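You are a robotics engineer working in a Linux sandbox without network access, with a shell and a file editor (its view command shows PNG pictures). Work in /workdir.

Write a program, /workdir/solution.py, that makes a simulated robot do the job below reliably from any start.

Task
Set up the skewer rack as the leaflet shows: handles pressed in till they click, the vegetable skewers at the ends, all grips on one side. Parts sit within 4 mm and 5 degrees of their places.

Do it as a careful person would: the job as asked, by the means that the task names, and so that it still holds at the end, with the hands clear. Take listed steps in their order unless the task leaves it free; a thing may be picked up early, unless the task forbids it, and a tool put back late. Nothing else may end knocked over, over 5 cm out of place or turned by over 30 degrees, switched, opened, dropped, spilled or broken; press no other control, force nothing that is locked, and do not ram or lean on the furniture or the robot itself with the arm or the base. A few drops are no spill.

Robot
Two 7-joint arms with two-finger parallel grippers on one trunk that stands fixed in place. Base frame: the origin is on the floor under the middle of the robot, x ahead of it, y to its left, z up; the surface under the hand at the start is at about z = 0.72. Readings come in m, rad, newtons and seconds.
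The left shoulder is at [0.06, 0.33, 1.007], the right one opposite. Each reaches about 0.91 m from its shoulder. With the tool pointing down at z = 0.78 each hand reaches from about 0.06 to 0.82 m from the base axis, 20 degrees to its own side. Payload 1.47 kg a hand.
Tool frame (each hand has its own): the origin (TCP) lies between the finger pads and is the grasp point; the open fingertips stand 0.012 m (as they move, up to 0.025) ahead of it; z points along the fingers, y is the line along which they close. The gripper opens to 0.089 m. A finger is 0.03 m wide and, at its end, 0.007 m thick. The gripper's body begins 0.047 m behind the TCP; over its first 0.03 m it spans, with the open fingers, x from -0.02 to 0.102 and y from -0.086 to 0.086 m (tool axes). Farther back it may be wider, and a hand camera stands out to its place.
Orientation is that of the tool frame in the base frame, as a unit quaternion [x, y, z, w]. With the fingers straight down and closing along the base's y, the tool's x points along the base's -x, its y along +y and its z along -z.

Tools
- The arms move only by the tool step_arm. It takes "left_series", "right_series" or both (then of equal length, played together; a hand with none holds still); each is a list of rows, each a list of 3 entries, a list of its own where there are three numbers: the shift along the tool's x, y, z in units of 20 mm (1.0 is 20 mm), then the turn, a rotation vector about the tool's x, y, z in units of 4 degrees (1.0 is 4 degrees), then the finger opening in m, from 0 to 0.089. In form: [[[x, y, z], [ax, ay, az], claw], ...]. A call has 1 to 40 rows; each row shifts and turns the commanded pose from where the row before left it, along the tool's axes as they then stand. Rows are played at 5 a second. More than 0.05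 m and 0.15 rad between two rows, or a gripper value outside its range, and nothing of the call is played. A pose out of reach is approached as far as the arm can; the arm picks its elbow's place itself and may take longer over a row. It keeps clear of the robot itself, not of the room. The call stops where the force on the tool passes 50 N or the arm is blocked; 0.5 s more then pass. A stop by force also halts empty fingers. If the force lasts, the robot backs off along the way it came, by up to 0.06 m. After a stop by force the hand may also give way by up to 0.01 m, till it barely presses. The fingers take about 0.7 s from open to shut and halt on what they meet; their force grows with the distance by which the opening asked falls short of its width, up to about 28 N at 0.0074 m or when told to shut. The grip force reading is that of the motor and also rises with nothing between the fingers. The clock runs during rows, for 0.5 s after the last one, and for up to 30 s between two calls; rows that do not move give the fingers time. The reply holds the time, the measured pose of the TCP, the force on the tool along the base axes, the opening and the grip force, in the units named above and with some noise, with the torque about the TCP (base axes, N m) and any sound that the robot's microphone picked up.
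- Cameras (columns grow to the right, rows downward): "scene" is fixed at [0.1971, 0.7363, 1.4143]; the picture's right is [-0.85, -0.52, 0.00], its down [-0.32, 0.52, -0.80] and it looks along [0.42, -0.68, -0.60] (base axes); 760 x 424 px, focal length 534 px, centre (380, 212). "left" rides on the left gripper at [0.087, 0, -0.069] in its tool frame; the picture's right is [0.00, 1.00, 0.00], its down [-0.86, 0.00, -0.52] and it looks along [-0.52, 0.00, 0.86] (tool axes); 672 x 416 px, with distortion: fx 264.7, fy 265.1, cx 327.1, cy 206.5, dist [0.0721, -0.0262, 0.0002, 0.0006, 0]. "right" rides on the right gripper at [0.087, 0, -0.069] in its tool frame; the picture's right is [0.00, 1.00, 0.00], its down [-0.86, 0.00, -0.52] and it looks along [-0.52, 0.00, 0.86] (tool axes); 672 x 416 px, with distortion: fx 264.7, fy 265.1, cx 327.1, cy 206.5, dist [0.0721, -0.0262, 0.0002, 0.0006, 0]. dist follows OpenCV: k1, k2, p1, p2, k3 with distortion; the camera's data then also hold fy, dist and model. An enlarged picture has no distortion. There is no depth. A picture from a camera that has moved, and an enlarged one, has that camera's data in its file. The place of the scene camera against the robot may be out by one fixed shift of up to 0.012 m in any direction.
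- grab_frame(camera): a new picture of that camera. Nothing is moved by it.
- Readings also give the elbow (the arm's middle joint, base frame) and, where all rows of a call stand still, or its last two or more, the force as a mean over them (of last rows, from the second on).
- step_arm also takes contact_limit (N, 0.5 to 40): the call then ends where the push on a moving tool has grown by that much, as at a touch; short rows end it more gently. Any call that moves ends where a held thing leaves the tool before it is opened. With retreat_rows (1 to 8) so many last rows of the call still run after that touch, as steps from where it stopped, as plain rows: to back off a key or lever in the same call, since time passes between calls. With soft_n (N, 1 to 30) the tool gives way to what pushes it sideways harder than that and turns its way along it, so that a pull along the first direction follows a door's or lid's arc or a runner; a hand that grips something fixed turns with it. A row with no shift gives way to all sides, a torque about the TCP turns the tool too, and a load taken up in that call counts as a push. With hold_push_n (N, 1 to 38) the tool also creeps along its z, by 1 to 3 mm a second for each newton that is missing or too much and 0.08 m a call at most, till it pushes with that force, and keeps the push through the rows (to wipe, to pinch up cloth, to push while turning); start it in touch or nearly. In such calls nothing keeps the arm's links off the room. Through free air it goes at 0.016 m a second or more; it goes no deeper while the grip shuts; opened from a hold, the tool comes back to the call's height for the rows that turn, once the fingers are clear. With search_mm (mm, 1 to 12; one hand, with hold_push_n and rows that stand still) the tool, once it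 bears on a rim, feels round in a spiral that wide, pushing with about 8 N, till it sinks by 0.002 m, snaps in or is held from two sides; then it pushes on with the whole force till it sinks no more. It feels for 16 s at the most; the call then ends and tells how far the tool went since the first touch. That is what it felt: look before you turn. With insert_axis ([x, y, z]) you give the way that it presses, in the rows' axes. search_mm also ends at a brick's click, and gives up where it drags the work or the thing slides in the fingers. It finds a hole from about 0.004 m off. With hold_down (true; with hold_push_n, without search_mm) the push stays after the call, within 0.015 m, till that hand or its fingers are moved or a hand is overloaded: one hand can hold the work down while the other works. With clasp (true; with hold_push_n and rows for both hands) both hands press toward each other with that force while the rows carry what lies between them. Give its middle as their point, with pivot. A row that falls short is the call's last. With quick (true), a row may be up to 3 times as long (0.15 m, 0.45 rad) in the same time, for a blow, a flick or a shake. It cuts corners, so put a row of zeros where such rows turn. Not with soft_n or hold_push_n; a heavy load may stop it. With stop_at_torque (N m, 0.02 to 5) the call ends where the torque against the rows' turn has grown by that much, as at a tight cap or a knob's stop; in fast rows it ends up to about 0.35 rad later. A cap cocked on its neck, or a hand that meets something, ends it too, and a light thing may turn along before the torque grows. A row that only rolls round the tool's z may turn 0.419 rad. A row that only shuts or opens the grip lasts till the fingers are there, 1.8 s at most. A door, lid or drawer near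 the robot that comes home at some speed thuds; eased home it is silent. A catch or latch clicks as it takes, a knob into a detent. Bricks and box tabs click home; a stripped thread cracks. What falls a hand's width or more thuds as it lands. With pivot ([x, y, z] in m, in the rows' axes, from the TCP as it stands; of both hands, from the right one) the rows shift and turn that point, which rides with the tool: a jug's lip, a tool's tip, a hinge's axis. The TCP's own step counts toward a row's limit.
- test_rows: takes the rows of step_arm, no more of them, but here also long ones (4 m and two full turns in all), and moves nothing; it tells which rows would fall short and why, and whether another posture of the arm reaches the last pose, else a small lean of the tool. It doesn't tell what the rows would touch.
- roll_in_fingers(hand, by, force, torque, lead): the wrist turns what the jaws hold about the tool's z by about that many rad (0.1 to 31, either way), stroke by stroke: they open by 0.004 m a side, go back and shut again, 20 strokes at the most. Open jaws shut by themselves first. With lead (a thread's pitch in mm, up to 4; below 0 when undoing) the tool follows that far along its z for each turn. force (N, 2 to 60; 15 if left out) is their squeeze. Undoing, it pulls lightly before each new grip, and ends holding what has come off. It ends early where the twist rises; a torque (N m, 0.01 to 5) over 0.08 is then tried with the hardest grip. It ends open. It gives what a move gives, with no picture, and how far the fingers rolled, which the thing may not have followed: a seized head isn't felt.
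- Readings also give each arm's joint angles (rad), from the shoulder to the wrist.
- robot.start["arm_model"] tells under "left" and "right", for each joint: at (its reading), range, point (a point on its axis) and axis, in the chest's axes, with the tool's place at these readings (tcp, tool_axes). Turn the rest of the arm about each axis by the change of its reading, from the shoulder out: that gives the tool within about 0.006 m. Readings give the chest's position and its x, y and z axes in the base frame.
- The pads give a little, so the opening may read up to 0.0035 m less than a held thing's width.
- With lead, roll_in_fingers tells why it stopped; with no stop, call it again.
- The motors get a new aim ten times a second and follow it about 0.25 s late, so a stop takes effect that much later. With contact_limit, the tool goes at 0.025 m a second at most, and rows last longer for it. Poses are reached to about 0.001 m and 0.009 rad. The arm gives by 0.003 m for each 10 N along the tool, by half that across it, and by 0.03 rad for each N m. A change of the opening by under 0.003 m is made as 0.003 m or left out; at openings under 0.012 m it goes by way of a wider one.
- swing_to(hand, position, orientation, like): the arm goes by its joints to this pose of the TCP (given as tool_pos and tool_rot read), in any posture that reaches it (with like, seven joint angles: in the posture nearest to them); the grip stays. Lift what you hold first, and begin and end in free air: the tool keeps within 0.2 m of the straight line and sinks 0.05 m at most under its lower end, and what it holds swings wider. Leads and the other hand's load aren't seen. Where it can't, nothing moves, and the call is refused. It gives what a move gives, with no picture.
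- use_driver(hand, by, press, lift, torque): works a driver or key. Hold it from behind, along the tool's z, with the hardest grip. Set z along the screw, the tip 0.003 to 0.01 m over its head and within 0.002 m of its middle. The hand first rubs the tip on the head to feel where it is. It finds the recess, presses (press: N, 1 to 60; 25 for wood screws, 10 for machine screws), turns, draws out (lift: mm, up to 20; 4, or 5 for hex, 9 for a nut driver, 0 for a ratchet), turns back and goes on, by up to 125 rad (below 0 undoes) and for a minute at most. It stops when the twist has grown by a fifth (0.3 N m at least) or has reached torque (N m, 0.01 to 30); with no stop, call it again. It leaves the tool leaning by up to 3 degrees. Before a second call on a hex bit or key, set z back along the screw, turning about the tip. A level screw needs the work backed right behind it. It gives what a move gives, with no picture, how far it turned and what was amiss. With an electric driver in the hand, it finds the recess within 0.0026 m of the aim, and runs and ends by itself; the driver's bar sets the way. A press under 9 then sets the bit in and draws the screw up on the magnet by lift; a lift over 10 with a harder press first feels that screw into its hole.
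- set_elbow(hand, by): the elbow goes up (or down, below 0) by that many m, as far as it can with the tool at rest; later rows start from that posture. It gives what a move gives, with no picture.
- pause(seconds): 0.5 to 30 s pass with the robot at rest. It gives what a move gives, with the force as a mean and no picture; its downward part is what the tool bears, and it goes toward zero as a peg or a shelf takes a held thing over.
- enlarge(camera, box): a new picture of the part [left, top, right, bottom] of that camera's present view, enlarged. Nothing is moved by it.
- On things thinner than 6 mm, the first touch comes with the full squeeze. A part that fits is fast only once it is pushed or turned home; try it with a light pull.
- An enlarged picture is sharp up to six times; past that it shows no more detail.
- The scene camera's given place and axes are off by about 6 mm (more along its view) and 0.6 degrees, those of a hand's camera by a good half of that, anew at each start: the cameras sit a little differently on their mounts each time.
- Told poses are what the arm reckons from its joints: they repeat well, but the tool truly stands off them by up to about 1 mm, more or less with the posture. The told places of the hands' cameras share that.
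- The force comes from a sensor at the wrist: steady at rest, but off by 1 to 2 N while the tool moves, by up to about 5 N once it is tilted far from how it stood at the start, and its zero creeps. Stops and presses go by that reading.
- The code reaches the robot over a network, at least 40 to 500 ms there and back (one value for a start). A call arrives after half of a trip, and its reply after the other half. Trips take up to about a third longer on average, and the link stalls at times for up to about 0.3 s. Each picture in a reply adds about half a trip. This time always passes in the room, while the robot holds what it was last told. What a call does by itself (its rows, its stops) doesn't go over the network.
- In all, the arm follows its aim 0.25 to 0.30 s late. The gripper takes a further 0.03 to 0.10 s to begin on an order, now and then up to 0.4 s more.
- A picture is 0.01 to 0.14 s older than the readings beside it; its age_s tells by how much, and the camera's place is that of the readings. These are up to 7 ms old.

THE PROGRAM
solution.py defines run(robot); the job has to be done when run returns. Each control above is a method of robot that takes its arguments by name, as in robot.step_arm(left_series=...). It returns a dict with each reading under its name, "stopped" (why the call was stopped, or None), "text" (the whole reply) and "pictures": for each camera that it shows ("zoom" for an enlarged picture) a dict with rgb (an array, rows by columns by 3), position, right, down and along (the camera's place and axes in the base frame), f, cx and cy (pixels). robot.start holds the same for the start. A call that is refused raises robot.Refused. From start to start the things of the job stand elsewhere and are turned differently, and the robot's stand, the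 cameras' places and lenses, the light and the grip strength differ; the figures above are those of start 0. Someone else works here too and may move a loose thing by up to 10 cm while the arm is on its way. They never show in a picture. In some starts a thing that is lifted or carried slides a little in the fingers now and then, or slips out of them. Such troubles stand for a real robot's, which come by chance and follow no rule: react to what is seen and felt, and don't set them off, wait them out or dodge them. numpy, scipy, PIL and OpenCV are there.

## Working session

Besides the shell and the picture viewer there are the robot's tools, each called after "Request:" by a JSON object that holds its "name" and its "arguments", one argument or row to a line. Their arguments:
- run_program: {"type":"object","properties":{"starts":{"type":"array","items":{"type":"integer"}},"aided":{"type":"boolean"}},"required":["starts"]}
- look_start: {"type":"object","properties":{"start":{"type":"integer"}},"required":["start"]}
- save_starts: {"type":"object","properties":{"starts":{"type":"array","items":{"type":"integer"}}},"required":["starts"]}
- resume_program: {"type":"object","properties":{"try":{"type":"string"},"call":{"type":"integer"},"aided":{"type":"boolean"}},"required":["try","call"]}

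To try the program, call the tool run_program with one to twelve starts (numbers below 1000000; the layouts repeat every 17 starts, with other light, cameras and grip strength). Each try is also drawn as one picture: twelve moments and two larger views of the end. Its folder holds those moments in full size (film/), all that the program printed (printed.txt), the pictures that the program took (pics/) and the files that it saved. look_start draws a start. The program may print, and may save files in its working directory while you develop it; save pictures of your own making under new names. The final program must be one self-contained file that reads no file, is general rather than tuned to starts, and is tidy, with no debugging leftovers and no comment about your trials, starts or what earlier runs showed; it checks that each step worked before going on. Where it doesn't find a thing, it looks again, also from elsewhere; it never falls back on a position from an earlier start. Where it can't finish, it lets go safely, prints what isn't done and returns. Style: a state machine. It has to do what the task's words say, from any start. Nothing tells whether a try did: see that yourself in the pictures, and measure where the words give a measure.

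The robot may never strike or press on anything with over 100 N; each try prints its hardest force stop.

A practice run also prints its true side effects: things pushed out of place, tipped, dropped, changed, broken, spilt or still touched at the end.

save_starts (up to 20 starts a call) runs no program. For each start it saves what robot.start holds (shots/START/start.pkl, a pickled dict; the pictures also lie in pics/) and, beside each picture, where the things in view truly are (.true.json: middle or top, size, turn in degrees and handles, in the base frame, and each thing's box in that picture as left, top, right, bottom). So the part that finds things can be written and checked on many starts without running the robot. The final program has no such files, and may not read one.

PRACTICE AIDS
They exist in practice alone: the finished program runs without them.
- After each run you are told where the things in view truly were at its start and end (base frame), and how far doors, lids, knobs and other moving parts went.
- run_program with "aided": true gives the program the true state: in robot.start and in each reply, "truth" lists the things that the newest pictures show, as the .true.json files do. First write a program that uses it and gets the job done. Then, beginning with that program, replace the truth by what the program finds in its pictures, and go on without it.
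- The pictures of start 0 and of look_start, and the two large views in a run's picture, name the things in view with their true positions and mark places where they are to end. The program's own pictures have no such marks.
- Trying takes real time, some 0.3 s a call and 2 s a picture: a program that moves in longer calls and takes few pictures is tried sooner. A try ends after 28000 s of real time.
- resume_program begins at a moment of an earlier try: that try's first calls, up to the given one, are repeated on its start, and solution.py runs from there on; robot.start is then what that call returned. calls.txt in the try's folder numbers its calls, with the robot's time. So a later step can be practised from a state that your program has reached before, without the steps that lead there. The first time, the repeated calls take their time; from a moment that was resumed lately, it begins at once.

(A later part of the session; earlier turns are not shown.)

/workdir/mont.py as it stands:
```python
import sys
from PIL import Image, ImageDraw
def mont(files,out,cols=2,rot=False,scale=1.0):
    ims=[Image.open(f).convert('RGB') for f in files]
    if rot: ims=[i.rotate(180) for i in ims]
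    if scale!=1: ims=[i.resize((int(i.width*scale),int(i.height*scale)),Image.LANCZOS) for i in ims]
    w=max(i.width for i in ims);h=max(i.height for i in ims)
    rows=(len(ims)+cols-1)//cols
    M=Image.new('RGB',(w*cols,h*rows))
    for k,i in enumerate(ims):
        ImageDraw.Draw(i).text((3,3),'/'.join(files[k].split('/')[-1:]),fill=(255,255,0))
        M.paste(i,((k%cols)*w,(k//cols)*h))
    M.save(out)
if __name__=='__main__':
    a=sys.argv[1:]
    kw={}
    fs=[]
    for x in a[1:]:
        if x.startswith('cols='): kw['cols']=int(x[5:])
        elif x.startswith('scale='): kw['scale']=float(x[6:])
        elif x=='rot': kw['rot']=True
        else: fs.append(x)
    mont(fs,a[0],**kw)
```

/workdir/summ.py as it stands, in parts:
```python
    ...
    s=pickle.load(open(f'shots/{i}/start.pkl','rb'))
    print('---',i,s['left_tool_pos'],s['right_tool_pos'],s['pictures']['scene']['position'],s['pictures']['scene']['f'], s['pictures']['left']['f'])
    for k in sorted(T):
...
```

Request:
{"name": "run_program", "arguments": {
  "starts": [10],
  "aided": true
}}

```text
start 10: the program ran to its end; ended at 129 s after 110 calls; force stops 0; side effects: none; picture: runs/003_start10/film.png
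truly, at the start (base frame, m): skewer rack base middle [0.524, 0.035, 0.731], turned 0.0 degrees; drip pan middle [0.801, 0.237, 0.733], turned -92.0 degrees; notched rail middle [0.595, 0.273, 0.756], turned -84.0 degrees; notched rail middle [0.65, 0.278, 0.756], turned -84.0 degrees; vegetable skewer middle [0.627, -0.172, 0.737], turned -91.0 degrees; lamb skewer middle [0.628, -0.13, 0.737], turned -93.0 degrees; lamb skewer middle [0.625, -0.213, 0.737], turned -91.0 degrees; lamb skewer middle [0.621, -0.335, 0.737], turned -92.0 degrees; lamb skewer middle [0.624, -0.254, 0.737], turned -91.0 degrees; vegetable skewer middle [0.623, -0.294, 0.737], turned -92.0 degrees; rack handle middle [0.531, 0.327, 0.765], turned 6.0 degrees; rack handle middle [0.543, 0.208, 0.765], turned 6.0 degrees; skewer platter middle [0.628, -0.233, 0.725], turned -92.0 degrees; rail holder middle [0.593, 0.273, 0.73], turned -84.0 degrees
truly, at the end (base frame, m): skewer rack base middle [0.524, 0.035, 0.731], turned 0.0 degrees; drip pan middle [0.801, 0.237, 0.733], turned -92.0 degrees; notched rail middle [0.595, 0.273, 0.756], turned -84.0 degrees; notched rail middle [0.65, 0.278, 0.756], turned -84.0 degrees; vegetable skewer middle [0.627, -0.172, 0.737], turned -91.0 degrees; lamb skewer middle [0.628, -0.13, 0.737], turned -93.0 degrees; lamb skewer middle [0.625, -0.213, 0.737], turned -91.0 degrees; lamb skewer middle [0.621, -0.335, 0.737], turned -92.0 degrees; lamb skewer middle [0.624, -0.254, 0.737], turned -91.0 degrees; vegetable skewer middle [0.623, -0.294, 0.737], turned -92.0 degrees; rack handle middle [0.531, 0.327, 0.765], turned 6.0 degrees; rack handle middle [0.543, 0.208, 0.765], turned 6.0 degrees; skewer platter middle [0.628, -0.233, 0.725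], turned -92.0 degrees; rail holder middle [0.593, 0.273, 0.73], turned -84.0 degrees; press lid middle [0.6, 0.51, 0.737], turned -90.0 degrees; press spindle middle [0.71, 0.52, 0.772], turned -90.0 degrees
ar along as the tool got F [-0.3, 0.4, 0.9] w 0.0749 0.1 q [0.501, 0.162, -0.241, 2.679, 0.12, 0.309, -2.998] t 106.5
stopped in row 13 (left hand): the force on the tool changed by as much as was asked; the commanded pose now lies on the row's line, as far along as the tool got 0.075 [0.4004 0.2494 0.7376]
go left [0.4  0.25 0.76] [0. 0. 0.] err [-0.8  0.2 -0.4] [ 0.34  0.   -0.23] None F [0.1, -0.3, -0.2] w 0.0749 0.0 q [0.504, 0.073, -0.265, 2.69, 0.065, 0.38, -2.958] t 107.5
go left [0.4  0.25 0.76] [0. 0. 0.] err [ 0.8 -0.1 -0.1] [-0.23  0.11 -0.23] None F [0.2, 0.1, -0.4] w 0.0889 0.1 q [0.508, 0.077, -0.267, 2.683, 0.045, 0.387, -2.937] t 109.2
go left [0.4  0.25 0.72] [0. 0. 0.] err [ 1.  -0.7 12.8] [ 0.23 -0.46  0.23] stopped in row 16 (left hand): the force on the tool changed by as much as was asked; the commanded pose now lies on the row's line, as far along as the tool got F [0.2, 0.0, 0.5] w 0.0889 0.0 q [0.478, 0.182, -0.218, 2.683, 0.148, 0.276, -3.023] t 113.0
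stopped in row 16 (left hand): the force on the tool changed by as much as was asked; the commanded pose now lies on the row's line, as far along as the tool got 0.089 [0.401  0.2493 0.7328]
go left [0.4  0.25 0.76] [0. 0. 0.] err [-1.1  1.1 -1. ] [-0.23  0.11  0.23] None F [0.3, -0.1, 0.0] w 0.0889 0.0 q [0.504, 0.075, -0.264, 2.69, 0.044, 0.382, -2.946] t 113.9
go right [ 0.5  -0.25  1.  ] [0. 0. 0.] err [-0.2 -0.6 -1.4] [0.   0.23 0.11] None F [0.3, -0.2, 0.3] w 0.0889 0.1 q [-1.407, 0.576, 1.843, 2.016, -0.565, 1.344, -2.51] t 116.8
go right [ 0.5746 -0.233   0.8991] [0. 0. 0.] err [0.3 0.8 0.6] [-0.11  0.11  0.  ] None F [0.1, 0.1, 0.0] w 0.0889 0.0 q [-0.899, 0.667, 1.307, 1.887, -0.707, 1.162, -2.473] t 119.5
go right [ 0.5111 -0.233   0.8614] [  0. -25.   0.] err [-0.2 -0.1 -0.3] [ 0.2   0.04 -0.16] None F [0.2, -0.1, -0.2] w 0.0889 0.0 q [-1.463, 0.311, 1.62, 2.513, -1.105, 0.394, -2.065] t 122.1
go right [ 0.628  -0.2864  0.8991] [90.  0.  0.] err [-55.9  25.2 -18.6] [  4.65 -11.63  42.53] None F [0.2, 0.0, -0.4] w 0.0889 0.0 q [-1.166, 1.457, 1.766, 2.047, -1.398, 1.478, -3.063] t 125.1
go right [ 0.628  -0.1953  0.9035] [90. 31.  0.] err [-53.6 -61.6 -22. ] [ -7.08 -39.81  41.68] None F [0.2, -0.2, 0.1] w 0.0889 0.0 q [-1.094, 1.593, 1.848, 2.014, -1.492, 1.644, -3.065] t 126.8
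go right [ 0.5903 -0.233   0.9035] [180.  31.   0.] err [-16.1 -23.7 -21.6] [-23.42 -20.77 130.87] None F [-0.2, 0.1, 0.2] w 0.0889 0.1 q [-1.07, 1.663, 1.892, 2.012, -1.543, 1.717, -3.06] t 128.4
```

```bash
cd /workdir; cut -c1-260 runs/003_start10/printed.txt | sed 's/stopped in row \([0-9]*\) (left hand): the force.*tool got/STOP/' | head -60; ls runs/003_start10/pics/*.png | xargs -n1 basename | tr '\n' ' '; grep '^stopped' runs/003_start10/printed.txt | sed 's/.*tool got//'
```

```text
go right [ 0.35 -0.45  1.04] [0. 0. 0.] err [-1.2  0.1 -0.2] [ 0.   -0.34  0.  ] None F [-0.1, -0.1, 0.0] w 0.0889 0.0 q [-2.154, 1.114, 2.327, 2.283, -0.726, 1.744, -2.747] t 2.3
go left [0.45 0.1  0.98] [0. 0. 0.] err [ 0.2 -0.4  0.1] [0. 0. 0.] None F [-0.2, 0.0, 0.2] w 0.0889 0.0 q [0.724, -0.063, -0.185, 2.073, -0.014, 1.131, -2.597] t 3.4
go left [0.4706 0.035  0.9041] [0. 0. 0.] err [ 0.1  0.5 -0.6] [0. 0. 0.] None F [-0.1, -0.1, 0.0] w 0.0889 0.2 q [0.75, 0.187, -0.134, 2.004, 0.03, 0.953, -2.541] t 5.1
go left [0.45 0.1  0.98] [ 0. 20.  0.] err [-0.2  0.   1. ] [ 0.09 -0.08  0.13] None F [-0.2, -0.2, -0.1] w 0.0889 0.0 q [0.609, 0.192, -0.173, 1.742, 0.18, 1.529, -2.745] t 6.8
go left [0.5293 0.035  0.9126] [ 0. 20.  0.] err [-0.1  0.3 -0.9] [0.09 0.15 0.13] None F [-0.3, -0.3, -0.3] w 0.0889 0.0 q [0.616, 0.602, -0.18, 1.346, 0.253, 1.524, -2.745] t 8.6
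go left [0.45 0.1  0.98] [90. 31.  0.] err [-0.9  0.1  0. ] [ 0.5  -0.23 -0.28] None F [-0.5, -1.0, -0.9] w 0.0889 0.0 q [0.59, -0.199, -0.246, 2.313, 0.588, 0.908, -1.564] t 12.2
go left [0.524  0.0727 0.9085] [90. 31.  0.] err [ 0.9 -1.1 -0.7] [-0.26 -0.08  0.01] None F [-0.2, -0.9, -0.5] w 0.0889 0.1 q [0.585, 0.183, -0.251, 2.086, 0.773, 0.85, -1.749] t 13.9
go left [0.45 0.1  0.98] [90.  0.  0.] err [-0.3  0.2  1. ] [0.08 0.24 0.16] None F [0.0, -0.4, -0.2] w 0.0889 0.0 q [0.721, -0.068, -0.185, 2.077, -0.012, 1.127, -1.033] t 16.8
go left [ 0.524  -0.0184  0.9041] [90.  0.  0.] err [-0.8 -0.4 -0.7] [ 0.08 -0.24  0.16] None F [0.0, 0.0, -0.2] w 0.0889 0.1 q [0.805, 0.429, -0.188, 1.665, 0.086, 1.056, -0.984] t 18.7
go left [0.45 0.1  0.98] [180.  31.   0.] err [1.2 0.6 0.7] [ 0.01 -0.26 -0.47] None F [0.0, 0.0, 0.7] w 0.0889 0.1 q [0.642, -0.323, -0.023, 2.491, -0.571, 0.599, 1.042] t 22.4
go left [0.4863 0.035  0.9085] [180.  31.   0.] err [-1.2 -0.1 -1.2] [-0.06 -0.15  0.22] None F [-0.1, 0.3, 0.5] w 0.0889 0.0 q [0.606, 0.035, 0.059, 2.325, -0.791, 0.466, 1.321] t 24.1
go left [0.45 0.1  0.98] [180.   0.   0.] err [-0.2 -0.8  0. ] [-0.23  0.23  0.11] None F [-0.5, -0.2, -0.3] w 0.0889 0.0 q [0.557, -0.066, -0.021, 2.08, -0.002, 1.122, 0.534] t 26.1
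go left [0.5774 0.035  0.9041] [180.   0.   0.] err [ 0.4  0.9 -0.2] [ 0.34 -0.23 -0.  ] None F [-0.2, -0.2, -0.1] w 0.0889 0.1 q [0.532, 0.48, -0.019, 1.58, 0.005, 1.089, 0.513] t 28.1
go left [0.45 0.1  0.98] [270.  10.   0.] err [-0.3  0.1 -0.6] [-0.22 -0.02 -0.26] None F [0.0, -0.1, 0.1] w 0.0889 0.0 q [0.733, 0.009, -0.129, 1.983, -0.152, 1.25, 2.234] t 32.6
go left [0.524  0.0594 0.9109] [270.  10.   0.] err [-0.4 -0.  -0.1] [-0.02  0.06  0.24] None F [-0.1, 0.3, 0.2] w 0.0889 0.0 q [0.702, 0.347, -0.131, 1.745, -0.113, 1.15, 2.192] t 34.3
go left [0.55 0.25 0.98] [186.  31.   0.] err [-0.1  0.3  0.1] [ 0.24  0.03 -0.  ] None F [-0.1, 0.1, 0.6] w 0.0889 0.1 q [0.595, -0.222, -0.403, 2.414, -0.546, 0.464, 0.719] t 37.8
go left [0.5555 0.2691 0.9265] [186.  31.   0.] err [-0.7 -0.4 -0.1] [-0.37  0.01  0.06] None F [0.0, 0.1, 0.6] w 0.0889 0.1 q [0.55, -0.108, -0.447, 2.482, -0.574, 0.262, 0.716] t 39.3
go left [0.6733 0.2814 0.9104] [186. -10.   0.] err [ 0.5  0.5 -0.3] [-0.07 -0.11 -0.32] None F [-0.6, -0.4, -0.4] w 0.0889 0.0 q [0.297, 0.754, -0.384, 1.138, 0.278, 1.471, 0.044] t 42.3
go left [0.5891 0.3105 0.9265] [96. 31.  0.] err [ 0.2 -0.4  0. ] [-0.04  0.05  0.19] None F [-0.7, -0.8, -0.6] w 0.0889 0.1 q [-0.028, 0.264, -0.154, 1.89, 0.649, 1.129, -1.974] t 47.1
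go left [0.6    0.206  0.9168] [96. -5.  0.] err [0.1 0.6 0.2] [-0.06 -0.2  -0.24] None F [-0.4, 0.3, -0.1] w 0.0889 0.0 q [0.422, 0.353, -0.192, 1.733, -0.021, 1.094, -1.211] t 50.1
go left [0.4767 0.2608 0.8844] [  6. -25.   0.] err [-0.  -0.4 -0.7] [0.08 0.13 0.23] None F [-0.1, 0.1, 0.4] w 0.0889 0.0 q [0.387, -0.23, -0.248, 2.693, -0.565, 0.288, -2.395] t 54.8
go left [0.5399 0.2674 0.9221] [6. 0. 0.] err [0.3 0.3 0.5] [ 0.11  0.01 -0.07] None F [-0.2, -0.5, -0.3] w 0.0889 0.1 q [0.52, 0.101, -0.405, 2.061, 0.051, 0.986, -2.944] t 57.4
go left [0.5 0.3 1. ] [0. 0. 0.] err [-0.4  0.6 -0.4] [-0.23 -0.23  0.  ] None F [-0.1, -0.2, -0.6] w 0.0889 0.0 q [0.497, -0.129, -0.407, 2.079, -0.059, 1.182, -3.026] t 59.4
go left [0.5 0.3 1. ] [0. 0. 0.] err [ 0.  -0.5  0.5] [ 0.34 -0.23 -0.11] None F [0.3, -0.2, -0.3] w 0.06 0.1 q [0.497, -0.129, -0.408, 2.073, -0.051, 1.183, -3.03] t 61.1
go left [0.5 0.3 1. ] [0. 0. 0.] err [ 0.   0.3 -0.5] [-0.23  0.46  0.  ] None F [-0.1, -0.4, -0.1] w 0.0399 0.0 q [0.497, -0.119, -0.408, 2.066, -0.054, 1.192, -3.03] t 63.0
go left [0.5 0.3 1. ] [0. 0. 0.] err [-0.1 -0.4  0.2] [ 0.34 -0.23  0.  ] None F [0.0, -0.3, 0.1] w 0.0201 0.0 q [0.497, -0.129, -0.408, 2.073, -0.051, 1.183, -3.03] t 65.0
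go left [0.5 0.3 1. ] [0. 0. 0.] err [-0.2  0.3  0.1] [-0.23 -0.11 -0.11] None F [-0.1, -0.2, -0.3] w 0.0 22.2 q [0.497, -0.127, -0.407, 2.073, -0.059, 1.185, -3.025] t 66.9
go left [0.4  0.25 0.8 ] [0. 0. 0.] err [-0.2  0.2  0. ] [-0.23  0.34  0.34] None F [0.0, -0.1, -0.3] w 0.0 22.4 q [0.546, -0.066, -0.321, 2.672, -0.045, 0.539, -2.883] t 69.0
go left [0.4  0.25 0.76] [0. 0. 0.] err [ 0.2  0.7 -0.4] [ 0.34 -0.34 -0.11] None F [-0.3, -0.2, -0.1] w 0.0 22.9 q [0.55, 0.075, -0.309, 2.691, 0.073, 0.374, -2.965] t 70.9
go left [0.4  0.25 0.72] [0. 0. 0.] err [ 0.2 -0.1 24.8] [-0.11  0.34 -0.11] STOP F [0.2, -0.1, -0.1] w
STOP 0.0 [0.4002 0.2499 0.7448]
go left [0.4  0.25 0.76] [0. 0. 0.] err [-0.2  0.  -0.6] [-0.23 -0.23 -0.23] None F [0.1, -0.1, -0.3] w 0.0 22.7 q [0.55, 0.077, -0.307, 2.69, 0.051, 0.377, -2.941] t 74.4
go left [0.4  0.25 0.76] [0. 0. 0.] err [ 0.5 -0.1  0.3] [0.23 0.23 0.46] None F [0.2, 0.0, 0.0] w 0.0122 0.0 q [0.543, 0.075, -0.302, 2.683, 0.077, 0.391, -2.978] t 76.1
go left [0.4  0.25 0.72] [0. 0. 0.] err [ 0.2 -0.1 25.3] [-0.23 -0.23 -0.11] STOP F [0.2, -0.2, 0.4] w 
STOP 0.012 [0.4002 0.2499 0.7453]
go left [0.4  0.25 0.76] [0. 0. 0.] err [-0.6  0.8 -0.3] [ 0.23 -0.23 -0.23] None F [-0.6, 0.0, -0.6] w 0.0122 0.1 q [0.538, 0.073, -0.297, 2.693, 0.068, 0.375, -2.962] t 79.8
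go left [0.4  0.25 0.76] [0. 0. 0.] err [ 1.1 -0.8  0.8] [-0.23  0.23  0.34] None F [-0.1, -0.1, -0.2] w 0.0201 0.1 q [0.541, 0.079, -0.297, 2.677, 0.056, 0.396, -2.955] t 81.5
go left [0.4  0.25 0.72] [0. 0. 0.] err [ 0.4 -0.4 25.5] [ 0.34  0.23 -0.23] STOP F [-0.2, -0.1, 0.2] w
STOP 0.02 [0.4004 0.2496 0.7455]
go left [0.4  0.25 0.76] [0. 0. 0.] err [-0.8  0.5  0.1] [-0.34 -0.23 -0.23] None F [-0.2, -0.2, -0.2] w 0.0201 0.0 q [0.539, 0.072, -0.297, 2.691, 0.042, 0.38, -2.936] t 85.1
go left [0.4  0.25 0.76] [0. 0. 0.] err [ 0.3 -0.7 -0.1] [0.34 0.34 0.57] None F [-0.1, 0.0, -0.2] w 0.03 0.1 q [0.532, 0.079, -0.29, 2.683, 0.075, 0.389, -2.978] t 86.8
go left [0.4  0.25 0.72] [0. 0. 0.] err [ 0.2 -0.4 25.2] [-0.23 -0.46 -0.23] STOP F [-0.1, 0.2, 0.4] w 0
STOP 0.03 [0.4002 0.2496 0.7452]
go left [0.4  0.25 0.76] [0. 0. 0.] err [-0.4 -0.5 -0.2] [-0.23  0.   -0.23] None F [0.2, 0.0, -0.4] w 0.03 0.1 q [0.532, 0.075, -0.288, 2.686, 0.049, 0.386, -2.939] t 90.2
go left [0.4  0.25 0.76] [0. 0. 0.] err [ 0.6  0.7 -0.2] [0.23 0.   0.34] None F [0.4, -0.1, -0.2] w 0.0448 0.0 q [0.524, 0.077, -0.284, 2.686, 0.072, 0.382, -2.974] t 92.0
go left [0.4  0.25 0.72] [0. 0. 0.] err [ 0.3  0.4 24. ] [ 0.34  0.   -0.23] STOP F [-0.1, 0.1, 0.7] w 
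STOP 0.045 [0.4003 0.2504 0.744 ]
go left [0.4  0.25 0.76] [0. 0. 0.] err [-0.4 -0.2 -0.5] [-0.23  0.   -0.23] None F [0.1, -0.2, -0.1] w 0.0448 0.1 q [0.529, 0.077, -0.286, 2.686, 0.047, 0.382, -2.937] t 95.6
go left [0.4  0.25 0.76] [0. 0. 0.] err [ 0.9 -0.2  0.4] [-0.23  0.    0.34] None F [-0.1, 0.0, -0.3] w 0.06 0.0 q [0.527, 0.075, -0.284, 2.683, 0.047, 0.387, -2.948] t 97.3
go left [0.4  0.25 0.72] [0. 0. 0.] err [ 0.2 -0.5 21.4] [ 0.23  0.   -0.23] STOP F [-0.5, 0.0, 0.2] w 
STOP 0.06 [0.4002 0.2495 0.7414]
go left [0.4  0.25 0.76] [0. 0. 0.] err [0.1 1.  0.3] [0.23 0.11 0.34] None F [0.1, -0.1, -0.4] w 0.06 0.1 q [0.515, 0.073, -0.278, 2.686, 0.065, 0.386, -2.967] t 101.5
go left [0.4  0.25 0.76] [0. 0. 0.] err [ 0.2 -0.5 -0.8] [-0.23  0.11 -0.23] None F [0.1, -0.1, -0.1] w 0.0749 0.2 q [0.52, 0.08, -0.278, 2.683, 0.049, 0.386, -2.937] t 103.2
go left [0.4  0.25 0.72] [0. 0. 0.] err [ 0.4 -0.6 17.6] [-0.23  0.11  0.34] STOP F [-0.3, 0.4, 0.9] w 
STOP 0.075 [0.4004 0.2494 0.7376]
go left [0.4  0.25 0.76] [0. 0. 0.] err [-0.8  0.2 -0.4] [ 0.34  0.   -0.23] None F [0.1, -0.3, -0.2] w 0.0749 0.0 q [0.504, 0.073, -0.265, 2.69, 0.065, 0.38, -2.958] t 107.5
go left [0.4  0.25 0.76] [0. 0. 0.] err [ 0.8 -0.1 -0.1] [-0.23  0.11 -0.23] None F [0.2, 0.1, -0.4] w 0.0889 0.1 q [0.508, 0.077, -0.267, 2.683, 0.045, 0.387, -2.937] t 109.2
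go left [0.4  0.25 0.72] [0. 0. 0.] err [ 1.  -0.7 12.8] [ 0.23 -0.46  0.23] STOP F [0.2, 0.0, 0.5] w 0
STOP 0.089 [0.401  0.2493 0.7328]
go left [0.4  0.25 0.76] [0. 0. 0.] err [-1.1  1.1 -1. ] [-0.23  0.11  0.23] None F [0.3, -0.1, 0.0] w 0.0889 0.0 q [0.504, 0.075, -0.264, 2.69, 0.044, 0.382, -2.946] t 113.9
000_left.png 000_right.png 000_scene.png 005_zoom.png 008_zoom.png 012_zoom.png 013_zoom.png 014_zoom.png 015_zoom.png 016_zoom.png 020_zoom.png 024_zoom.png 027_zoom.png 028_zoom.png 029_zoom.png 030_zoom.png 031_zoom.png 036_zoom.png 040_zoom.png 041_zoom.png 042_zoom.png 044_zoom.png 045_zoom.png 046_zoom.png 049_zoom.png 050_zoom.png 051_zoom.png 053_zoom.png 054_zoom.png 055_zoom.png 058_zoom.png 059_zoom.png 060_zoom.png 062_zoom.png 063_zoom.png 064_zoom.png 068_left.png 070_left.png 072_left.png 075_left.png 112_zoom.png 113_zoom.png 114_zoom.png 116_zoom.png 117_zoom.png 118_zoom.png 120_zoom.png 121_zoom.png 122_zoom.png 125_zoom.png 126_zoom.png 127_zoom.png 129_zoom.png 130_zoom.png 131_zoom.png  0.0 [0.4002 0.2499 0.7448]
 0.012 [0.4002 0.2499 0.7453]
 0.02 [0.4004 0.2496 0.7455]
 0.03 [0.4002 0.2496 0.7452]
 0.045 [0.4003 0.2504 0.744 ]
 0.06 [0.4002 0.2495 0.7414]
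 0.075 [0.4004 0.2494 0.7376]
 0.089 [0.401  0.2493 0.7328]
```

```bash
cd /workdir; P=runs/003_start10/pics; python3 mont.py v/a.png $P/005_zoom.png $P/012_zoom.png $P/013_zoom.png $P/016_zoom.png $P/028_zoom.png $P/031_zoom.png;  python3 mont.py v/b.png $P/040_zoom.png $P/041_zoom.png $P/044_zoom.png $P/045_zoom.png $P/046_zoom.png $P/050_zoom.png;  python3 mont.py v/c.png $P/053_zoom.png $P/054_zoom.png $P/058_zoom.png $P/059_zoom.png $P/060_zoom.png $P/063_zoom.png; python3 mont.py v/d.png $P/112_zoom.png $P/113_zoom.png $P/114_zoom.png $P/121_zoom.png $P/072_left.png $P/075_left.png
```

```text
(no output)
```

View /workdir/v/a.png

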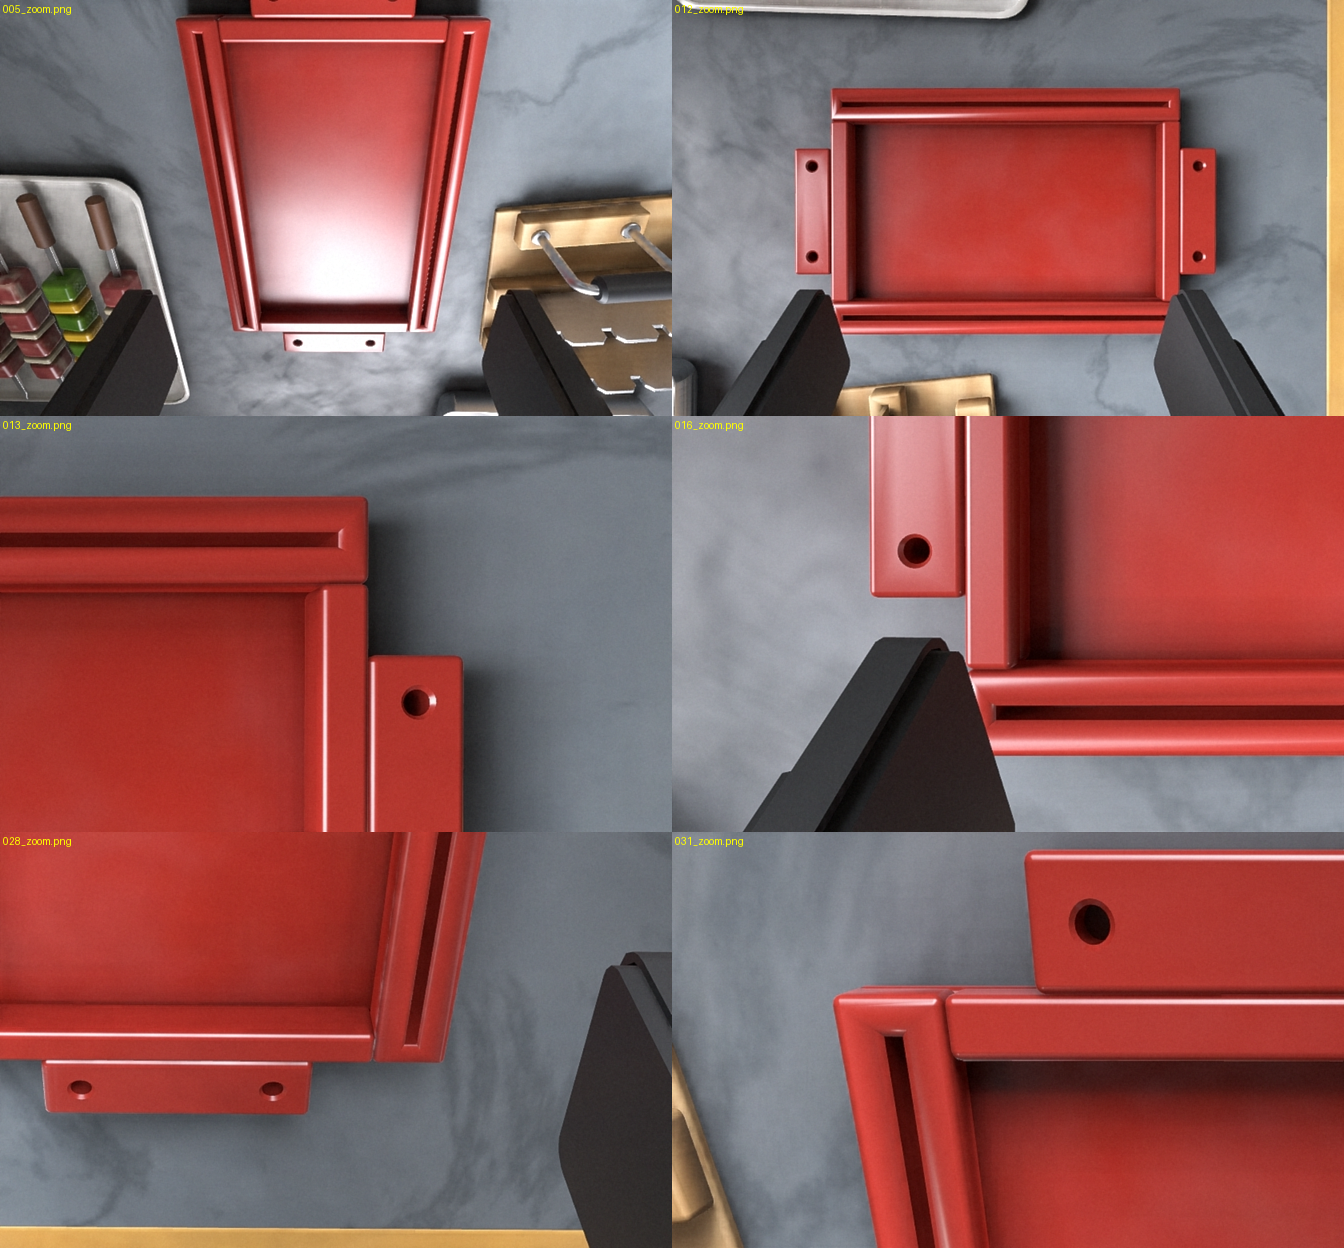

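View /workdir/v/b.png

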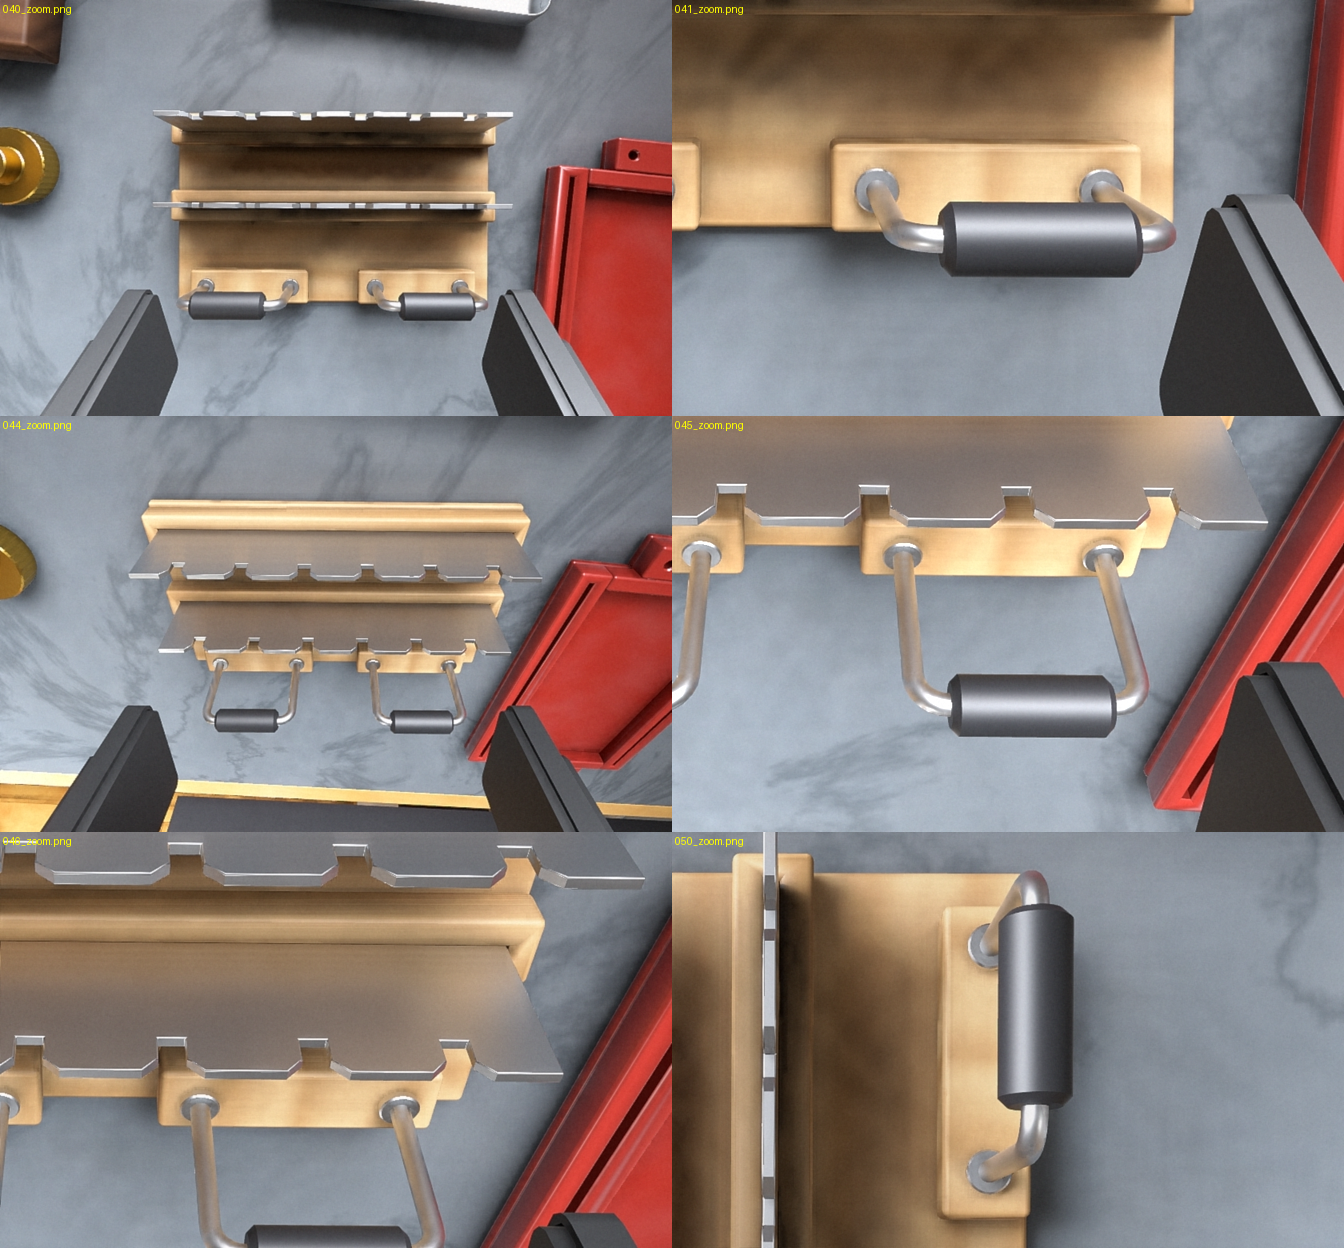

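View /workdir/v/c.png

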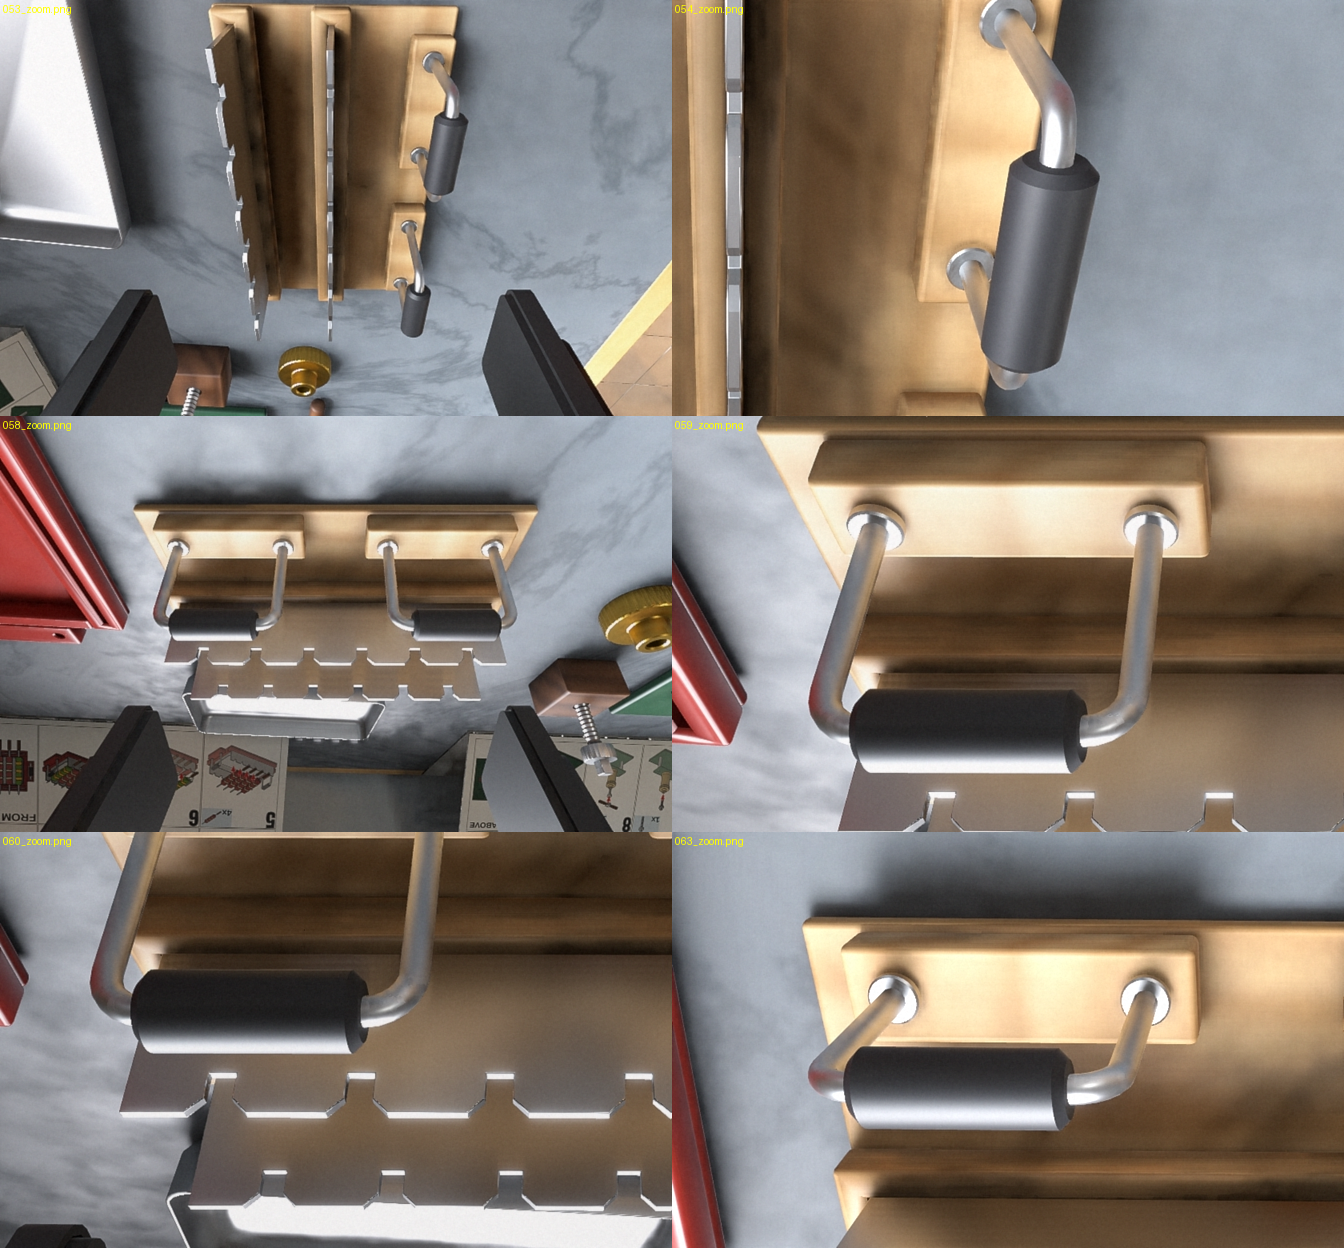

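View /workdir/v/d.png

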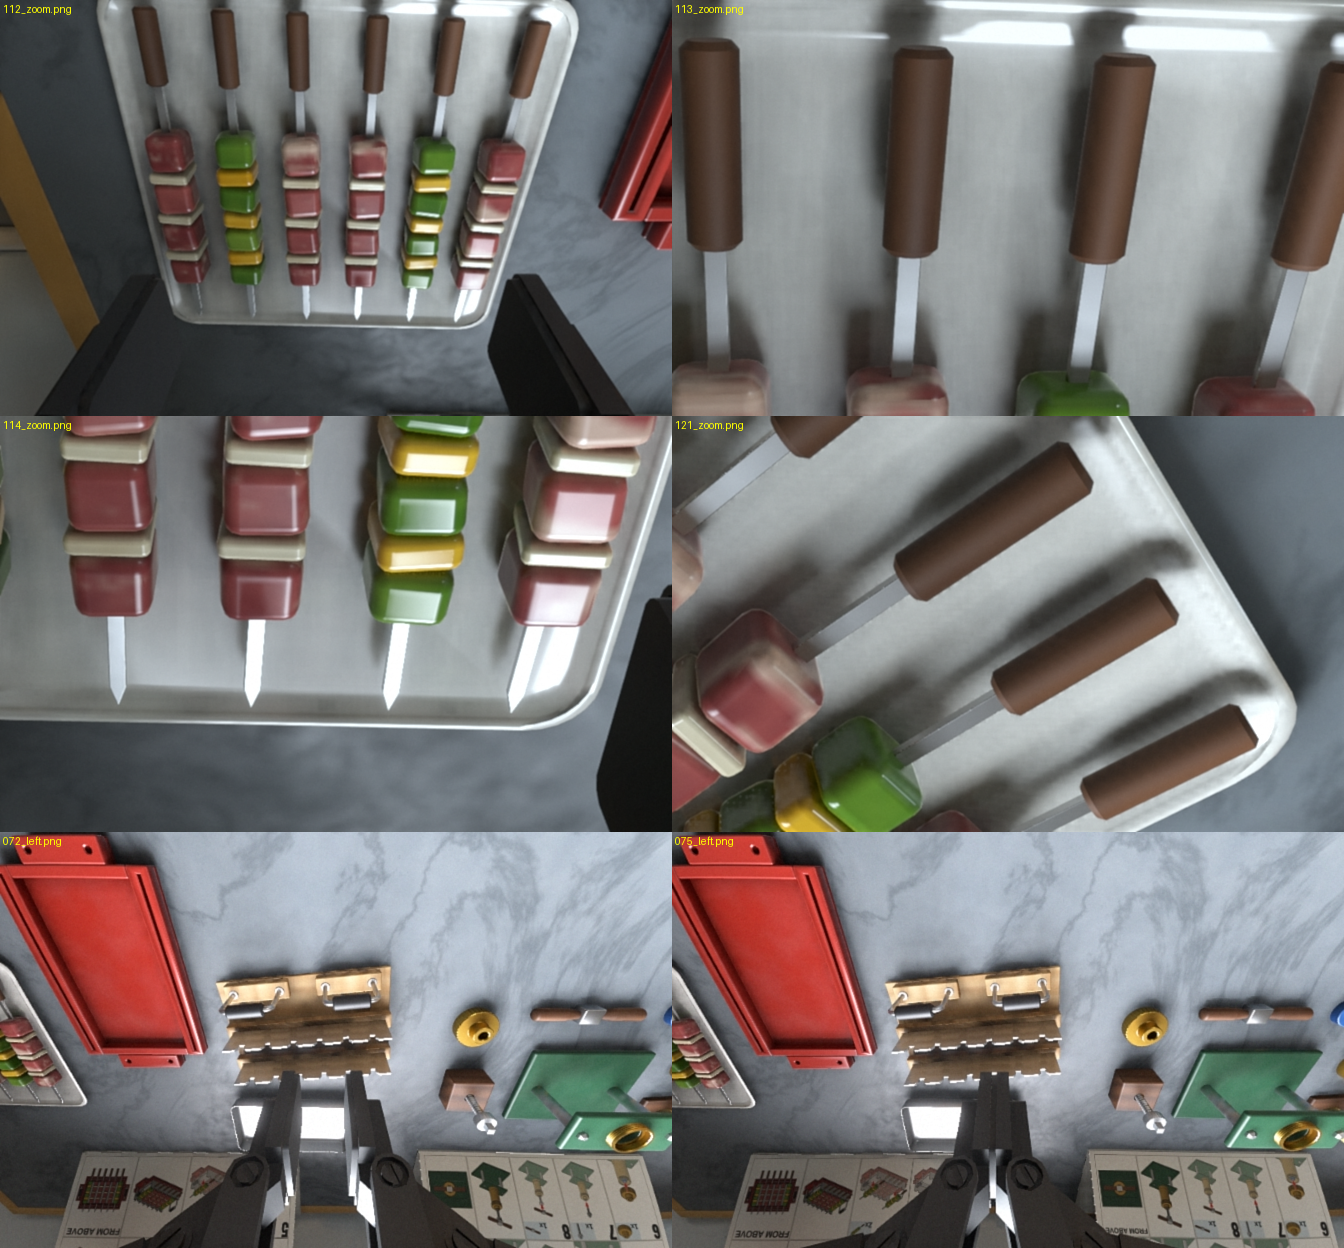

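```bash
cd /workdir; cat > dev/meas.py <<'E'
import json,numpy as np,cv2
from PIL import Image
from scipy.spatial.transform import Rotation as Rot
from scipy.optimize import least_squares
def load(path):
    c=json.load(open(path+'.json')); c['rgb']=np.array(Image.open(path+'.png').convert('RGB'))
    R=np.array([c['right'],c['down'],c['along']]).T
    u,_,vt=np.linalg.svd(R); c['R']=u@vt; c['p']=np.array(c['position']); return c
def proj(c,X,he=np.zeros(6)):
    R=c['R']@Rot.from_rotvec(he[3:]).as_matrix(); p=c['p']+c['R']@he[:3]
    q=(np.asarray(X)-p)@R
    x,y=q[...,0]/q[...,2],q[...,1]/q[...,2]
    if 'dist' in c:
        k1,k2,p1,p2,k3=c['dist']; r2=x*x+y*y; g=1+k1*r2+k2*r2*r2
        x,y=x*g+2*p1*x*y+p2*(r2+2*x*x),y*g+p1*(r2+2*y*y)+2*p2*x*y
    return np.stack([c['f']*x+c['cx'],c.get('fy',c['f'])*y+c['cy']],-1)
def ortho(c,o,ex,ey,xr,yr,res,he=np.zeros(6),grid=0.01):
    xs=np.arange(xr[0],xr[1],res); ys=np.arange(yr[1],yr[0],-res)
    X=np.array(o)+xs[None,:,None]*np.array(ex)+ys[:,None,None]*np.array(ey)
    uv=proj(c,X,he).astype(np.float32)
    im=cv2.remap(c['rgb'],uv[...,0],uv[...,1],cv2.INTER_CUBIC)
    if grid:
        for g in np.arange(np.ceil(xr[0]/grid),xr[1]/grid):
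            u=int(round((g*grid-xr[0])/res)); im[::6,min(u,im.shape[1]-1)]=(0,255,255); cv2.putText(im,str(int(round(g*grid*1000))),(u+2,10),0,0.35,(255,255,0))
        for g in np.arange(np.ceil(yr[0]/grid),yr[1]/grid):
            v=int(round((yr[1]-g*grid)/res)); im[min(v,im.shape[0]-1),::6]=(0,255,255); cv2.putText(im,str(int(round(g*grid*1000))),(2,v-2),0,0.35,(255,255,0))
    return im
E
cat > dev/m1.py <<'E'
from meas import *
P='../runs/003_start10/pics/'
B=np.array([0.524,0.035,0.742])
obs=[]
for n in [5,8,12,13,14,15,16,20,24,27,28,29,30,31,36]:
    c=load(P+'%03d_zoom'%n)
    for sx in (-1,1):
        for sy in (-1,1):
            o=B+[sx*0.128,sy*0.03,0]
            uv=proj(c,o)
            if not(15<uv[0]<657 and 15<uv[1]<400): continue
            im=ortho(c,o,[1,0,0],[0,1,0],(-0.012,0.012),(-0.012,0.012),0.0002,grid=0).astype(float)
            g=cv2.GaussianBlur(im[...,0],(0,0),1)
            med=np.median(g)
            if med<100: continue
            m=(g<0.6*med).astype(np.uint8)
            k,l,st,ce=cv2.connectedComponentsWithStats(m)
            best=[i for i in range(1,k) if 300<st[i,4]<2200 and abs(st[i,2]-st[i,3])<12 and st[i,0]>0 and st[i,1]>0]
            if len(best)!=1: continue
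            i=best[0]; X=o+[-0.012+ce[i,0]*0.0002,0.012-ce[i,1]*0.0002,0]
            obs.append((c,sx,sy,proj(c,X),n)); 
def res(v):
    he=v[:6]; r=[]
    for c,sx,sy,uv,n in obs:
        X=np.array([v[6],v[7],v[11]])+Rot.from_euler('z',v[8]).apply([sx*v[9],sy*v[10],0])
        r+=list((proj(c,X,he)-uv)/c['f']*0.27*1000)
    return np.array(r)
s=least_squares(res,[0]*6+[0.524,0.035,0,0.128,0.03,0.742],x_scale=1e-3)
print(np.round(s.x,5),np.degrees(s.x[3:6]),np.std(s.fun))
for (c,sx,sy,uv,n),r in zip(obs,s.fun.reshape(-1,2)): print(n,sx,sy,np.round(r,2),end=' | ')
np.save('he10.npy',s.x)
E
cd dev; python3 m1.py
```

```text
[ 0.00231 -0.00147 -0.00921 -0.00465 -0.00306 -0.00292  0.52558  0.03476
  0.00154  0.13279  0.03116  0.74199] [-0.26617286 -0.17508541 -0.1674267 ] 0.19892325083952533
5 1 -1 [ 0.09 -0.49] | 5 1 1 [-0.19 -0.43] | 8 1 -1 [ 0.07 -0.1 ] | 8 1 1 [-0.1  -0.02] | 12 -1 -1 [ 0.04 -0.05] | 12 -1 1 [-0.01  0.02] | 12 1 -1 [-0.08  0.03] | 12 1 1 [0.   0.06] | 13 -1 -1 [ 0.06 -0.26] | 14 -1 1 [ 0.05 -0.13] | 15 1 -1 [-0.01 -0.16] | 16 1 1 [ 0.02 -0.05] | 20 -1 -1 [-0.23  0.56] | 20 -1 1 [-0.02  0.48] | 20 1 -1 [0.01 0.21] | 20 1 1 [-0.05  0.16] | 24 1 -1 [0.17 0.32] | 24 1 1 [0.15 0.18] | 27 -1 -1 [ 0.14 -0.1 ] | 27 -1 1 [0.12 0.01] | 28 -1 -1 [0.06 0.18] | 28 -1 1 [-0.03  0.35] | 29 -1 -1 [0.05 0.1 ] | 29 -1 1 [-0.03  0.19] | 30 1 -1 [ 0.15 -0.47] | 31 1 1 [-0.23 -0.41] | 36 -1 -1 [0.15 0.  ] | 36 -1 1 [0.12 0.2 ] | 36 1 -1 [-0.18 -0.13] | 36 1 1 [-0.22 -0.04] | 
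```

```bash
cd /workdir/dev; cat >> m1.py <<'E'
for hx in (0.128,0.129,0.130):
    s=least_squares(lambda v:np.r_[res(v),(v[9]-hx)*1e5],[0]*6+[0.524,0.035,0,0.128,0.03,0.742],x_scale=1e-3)
    print(hx,np.round(s.x,5),np.degrees(s.x[3:6]),np.std(s.fun))
    if hx==0.129: np.save('he10.npy',s.x)
v=np.load('he10.npy'); he=v[:6]
ex=[np.cos(v[8]),np.sin(v[8]),0]; ey=[-np.sin(v[8]),np.cos(v[8]),0]; o=[v[6],v[7],v[11]]
a=ortho(load(P+'013_zoom'),o,ex,ey,(-0.15,-0.08),(-0.09,-0.02),0.0001,he)
b=ortho(load(P+'016_zoom'),o,ex,ey,(0.08,0.15),(0.02,0.09),0.0001,he)
c=ortho(load(P+'031_zoom'),o,ex,ey,(0.08,0.15),(0.02,0.09),0.0001,he)
d=ortho(load(P+'028_zoom'),o,ex,ey,(-0.15,-0.08),(-0.09,-0.02),0.0001,he)
Image.fromarray(np.vstack([np.hstack([a[:700,:700],b[:700,:700]]),np.hstack([d[:700,:700],c[:700,:700]])])).save('../v/a.png')
E
python3 m1.py | tail -3 | cut -c1-3000 | sed 's/.*| //'
```

```text
  0.0015   0.129    0.03027  0.74202] [-0.25595754 -0.18931885 -0.16778743] 0.19797268831666828
0.13 [ 0.00233 -0.00138 -0.00336 -0.00452 -0.00324 -0.00293  0.52555  0.03477
  0.00151  0.13     0.03051  0.74201] [-0.25871069 -0.1854861  -0.16769103] 0.19765216174772146
```

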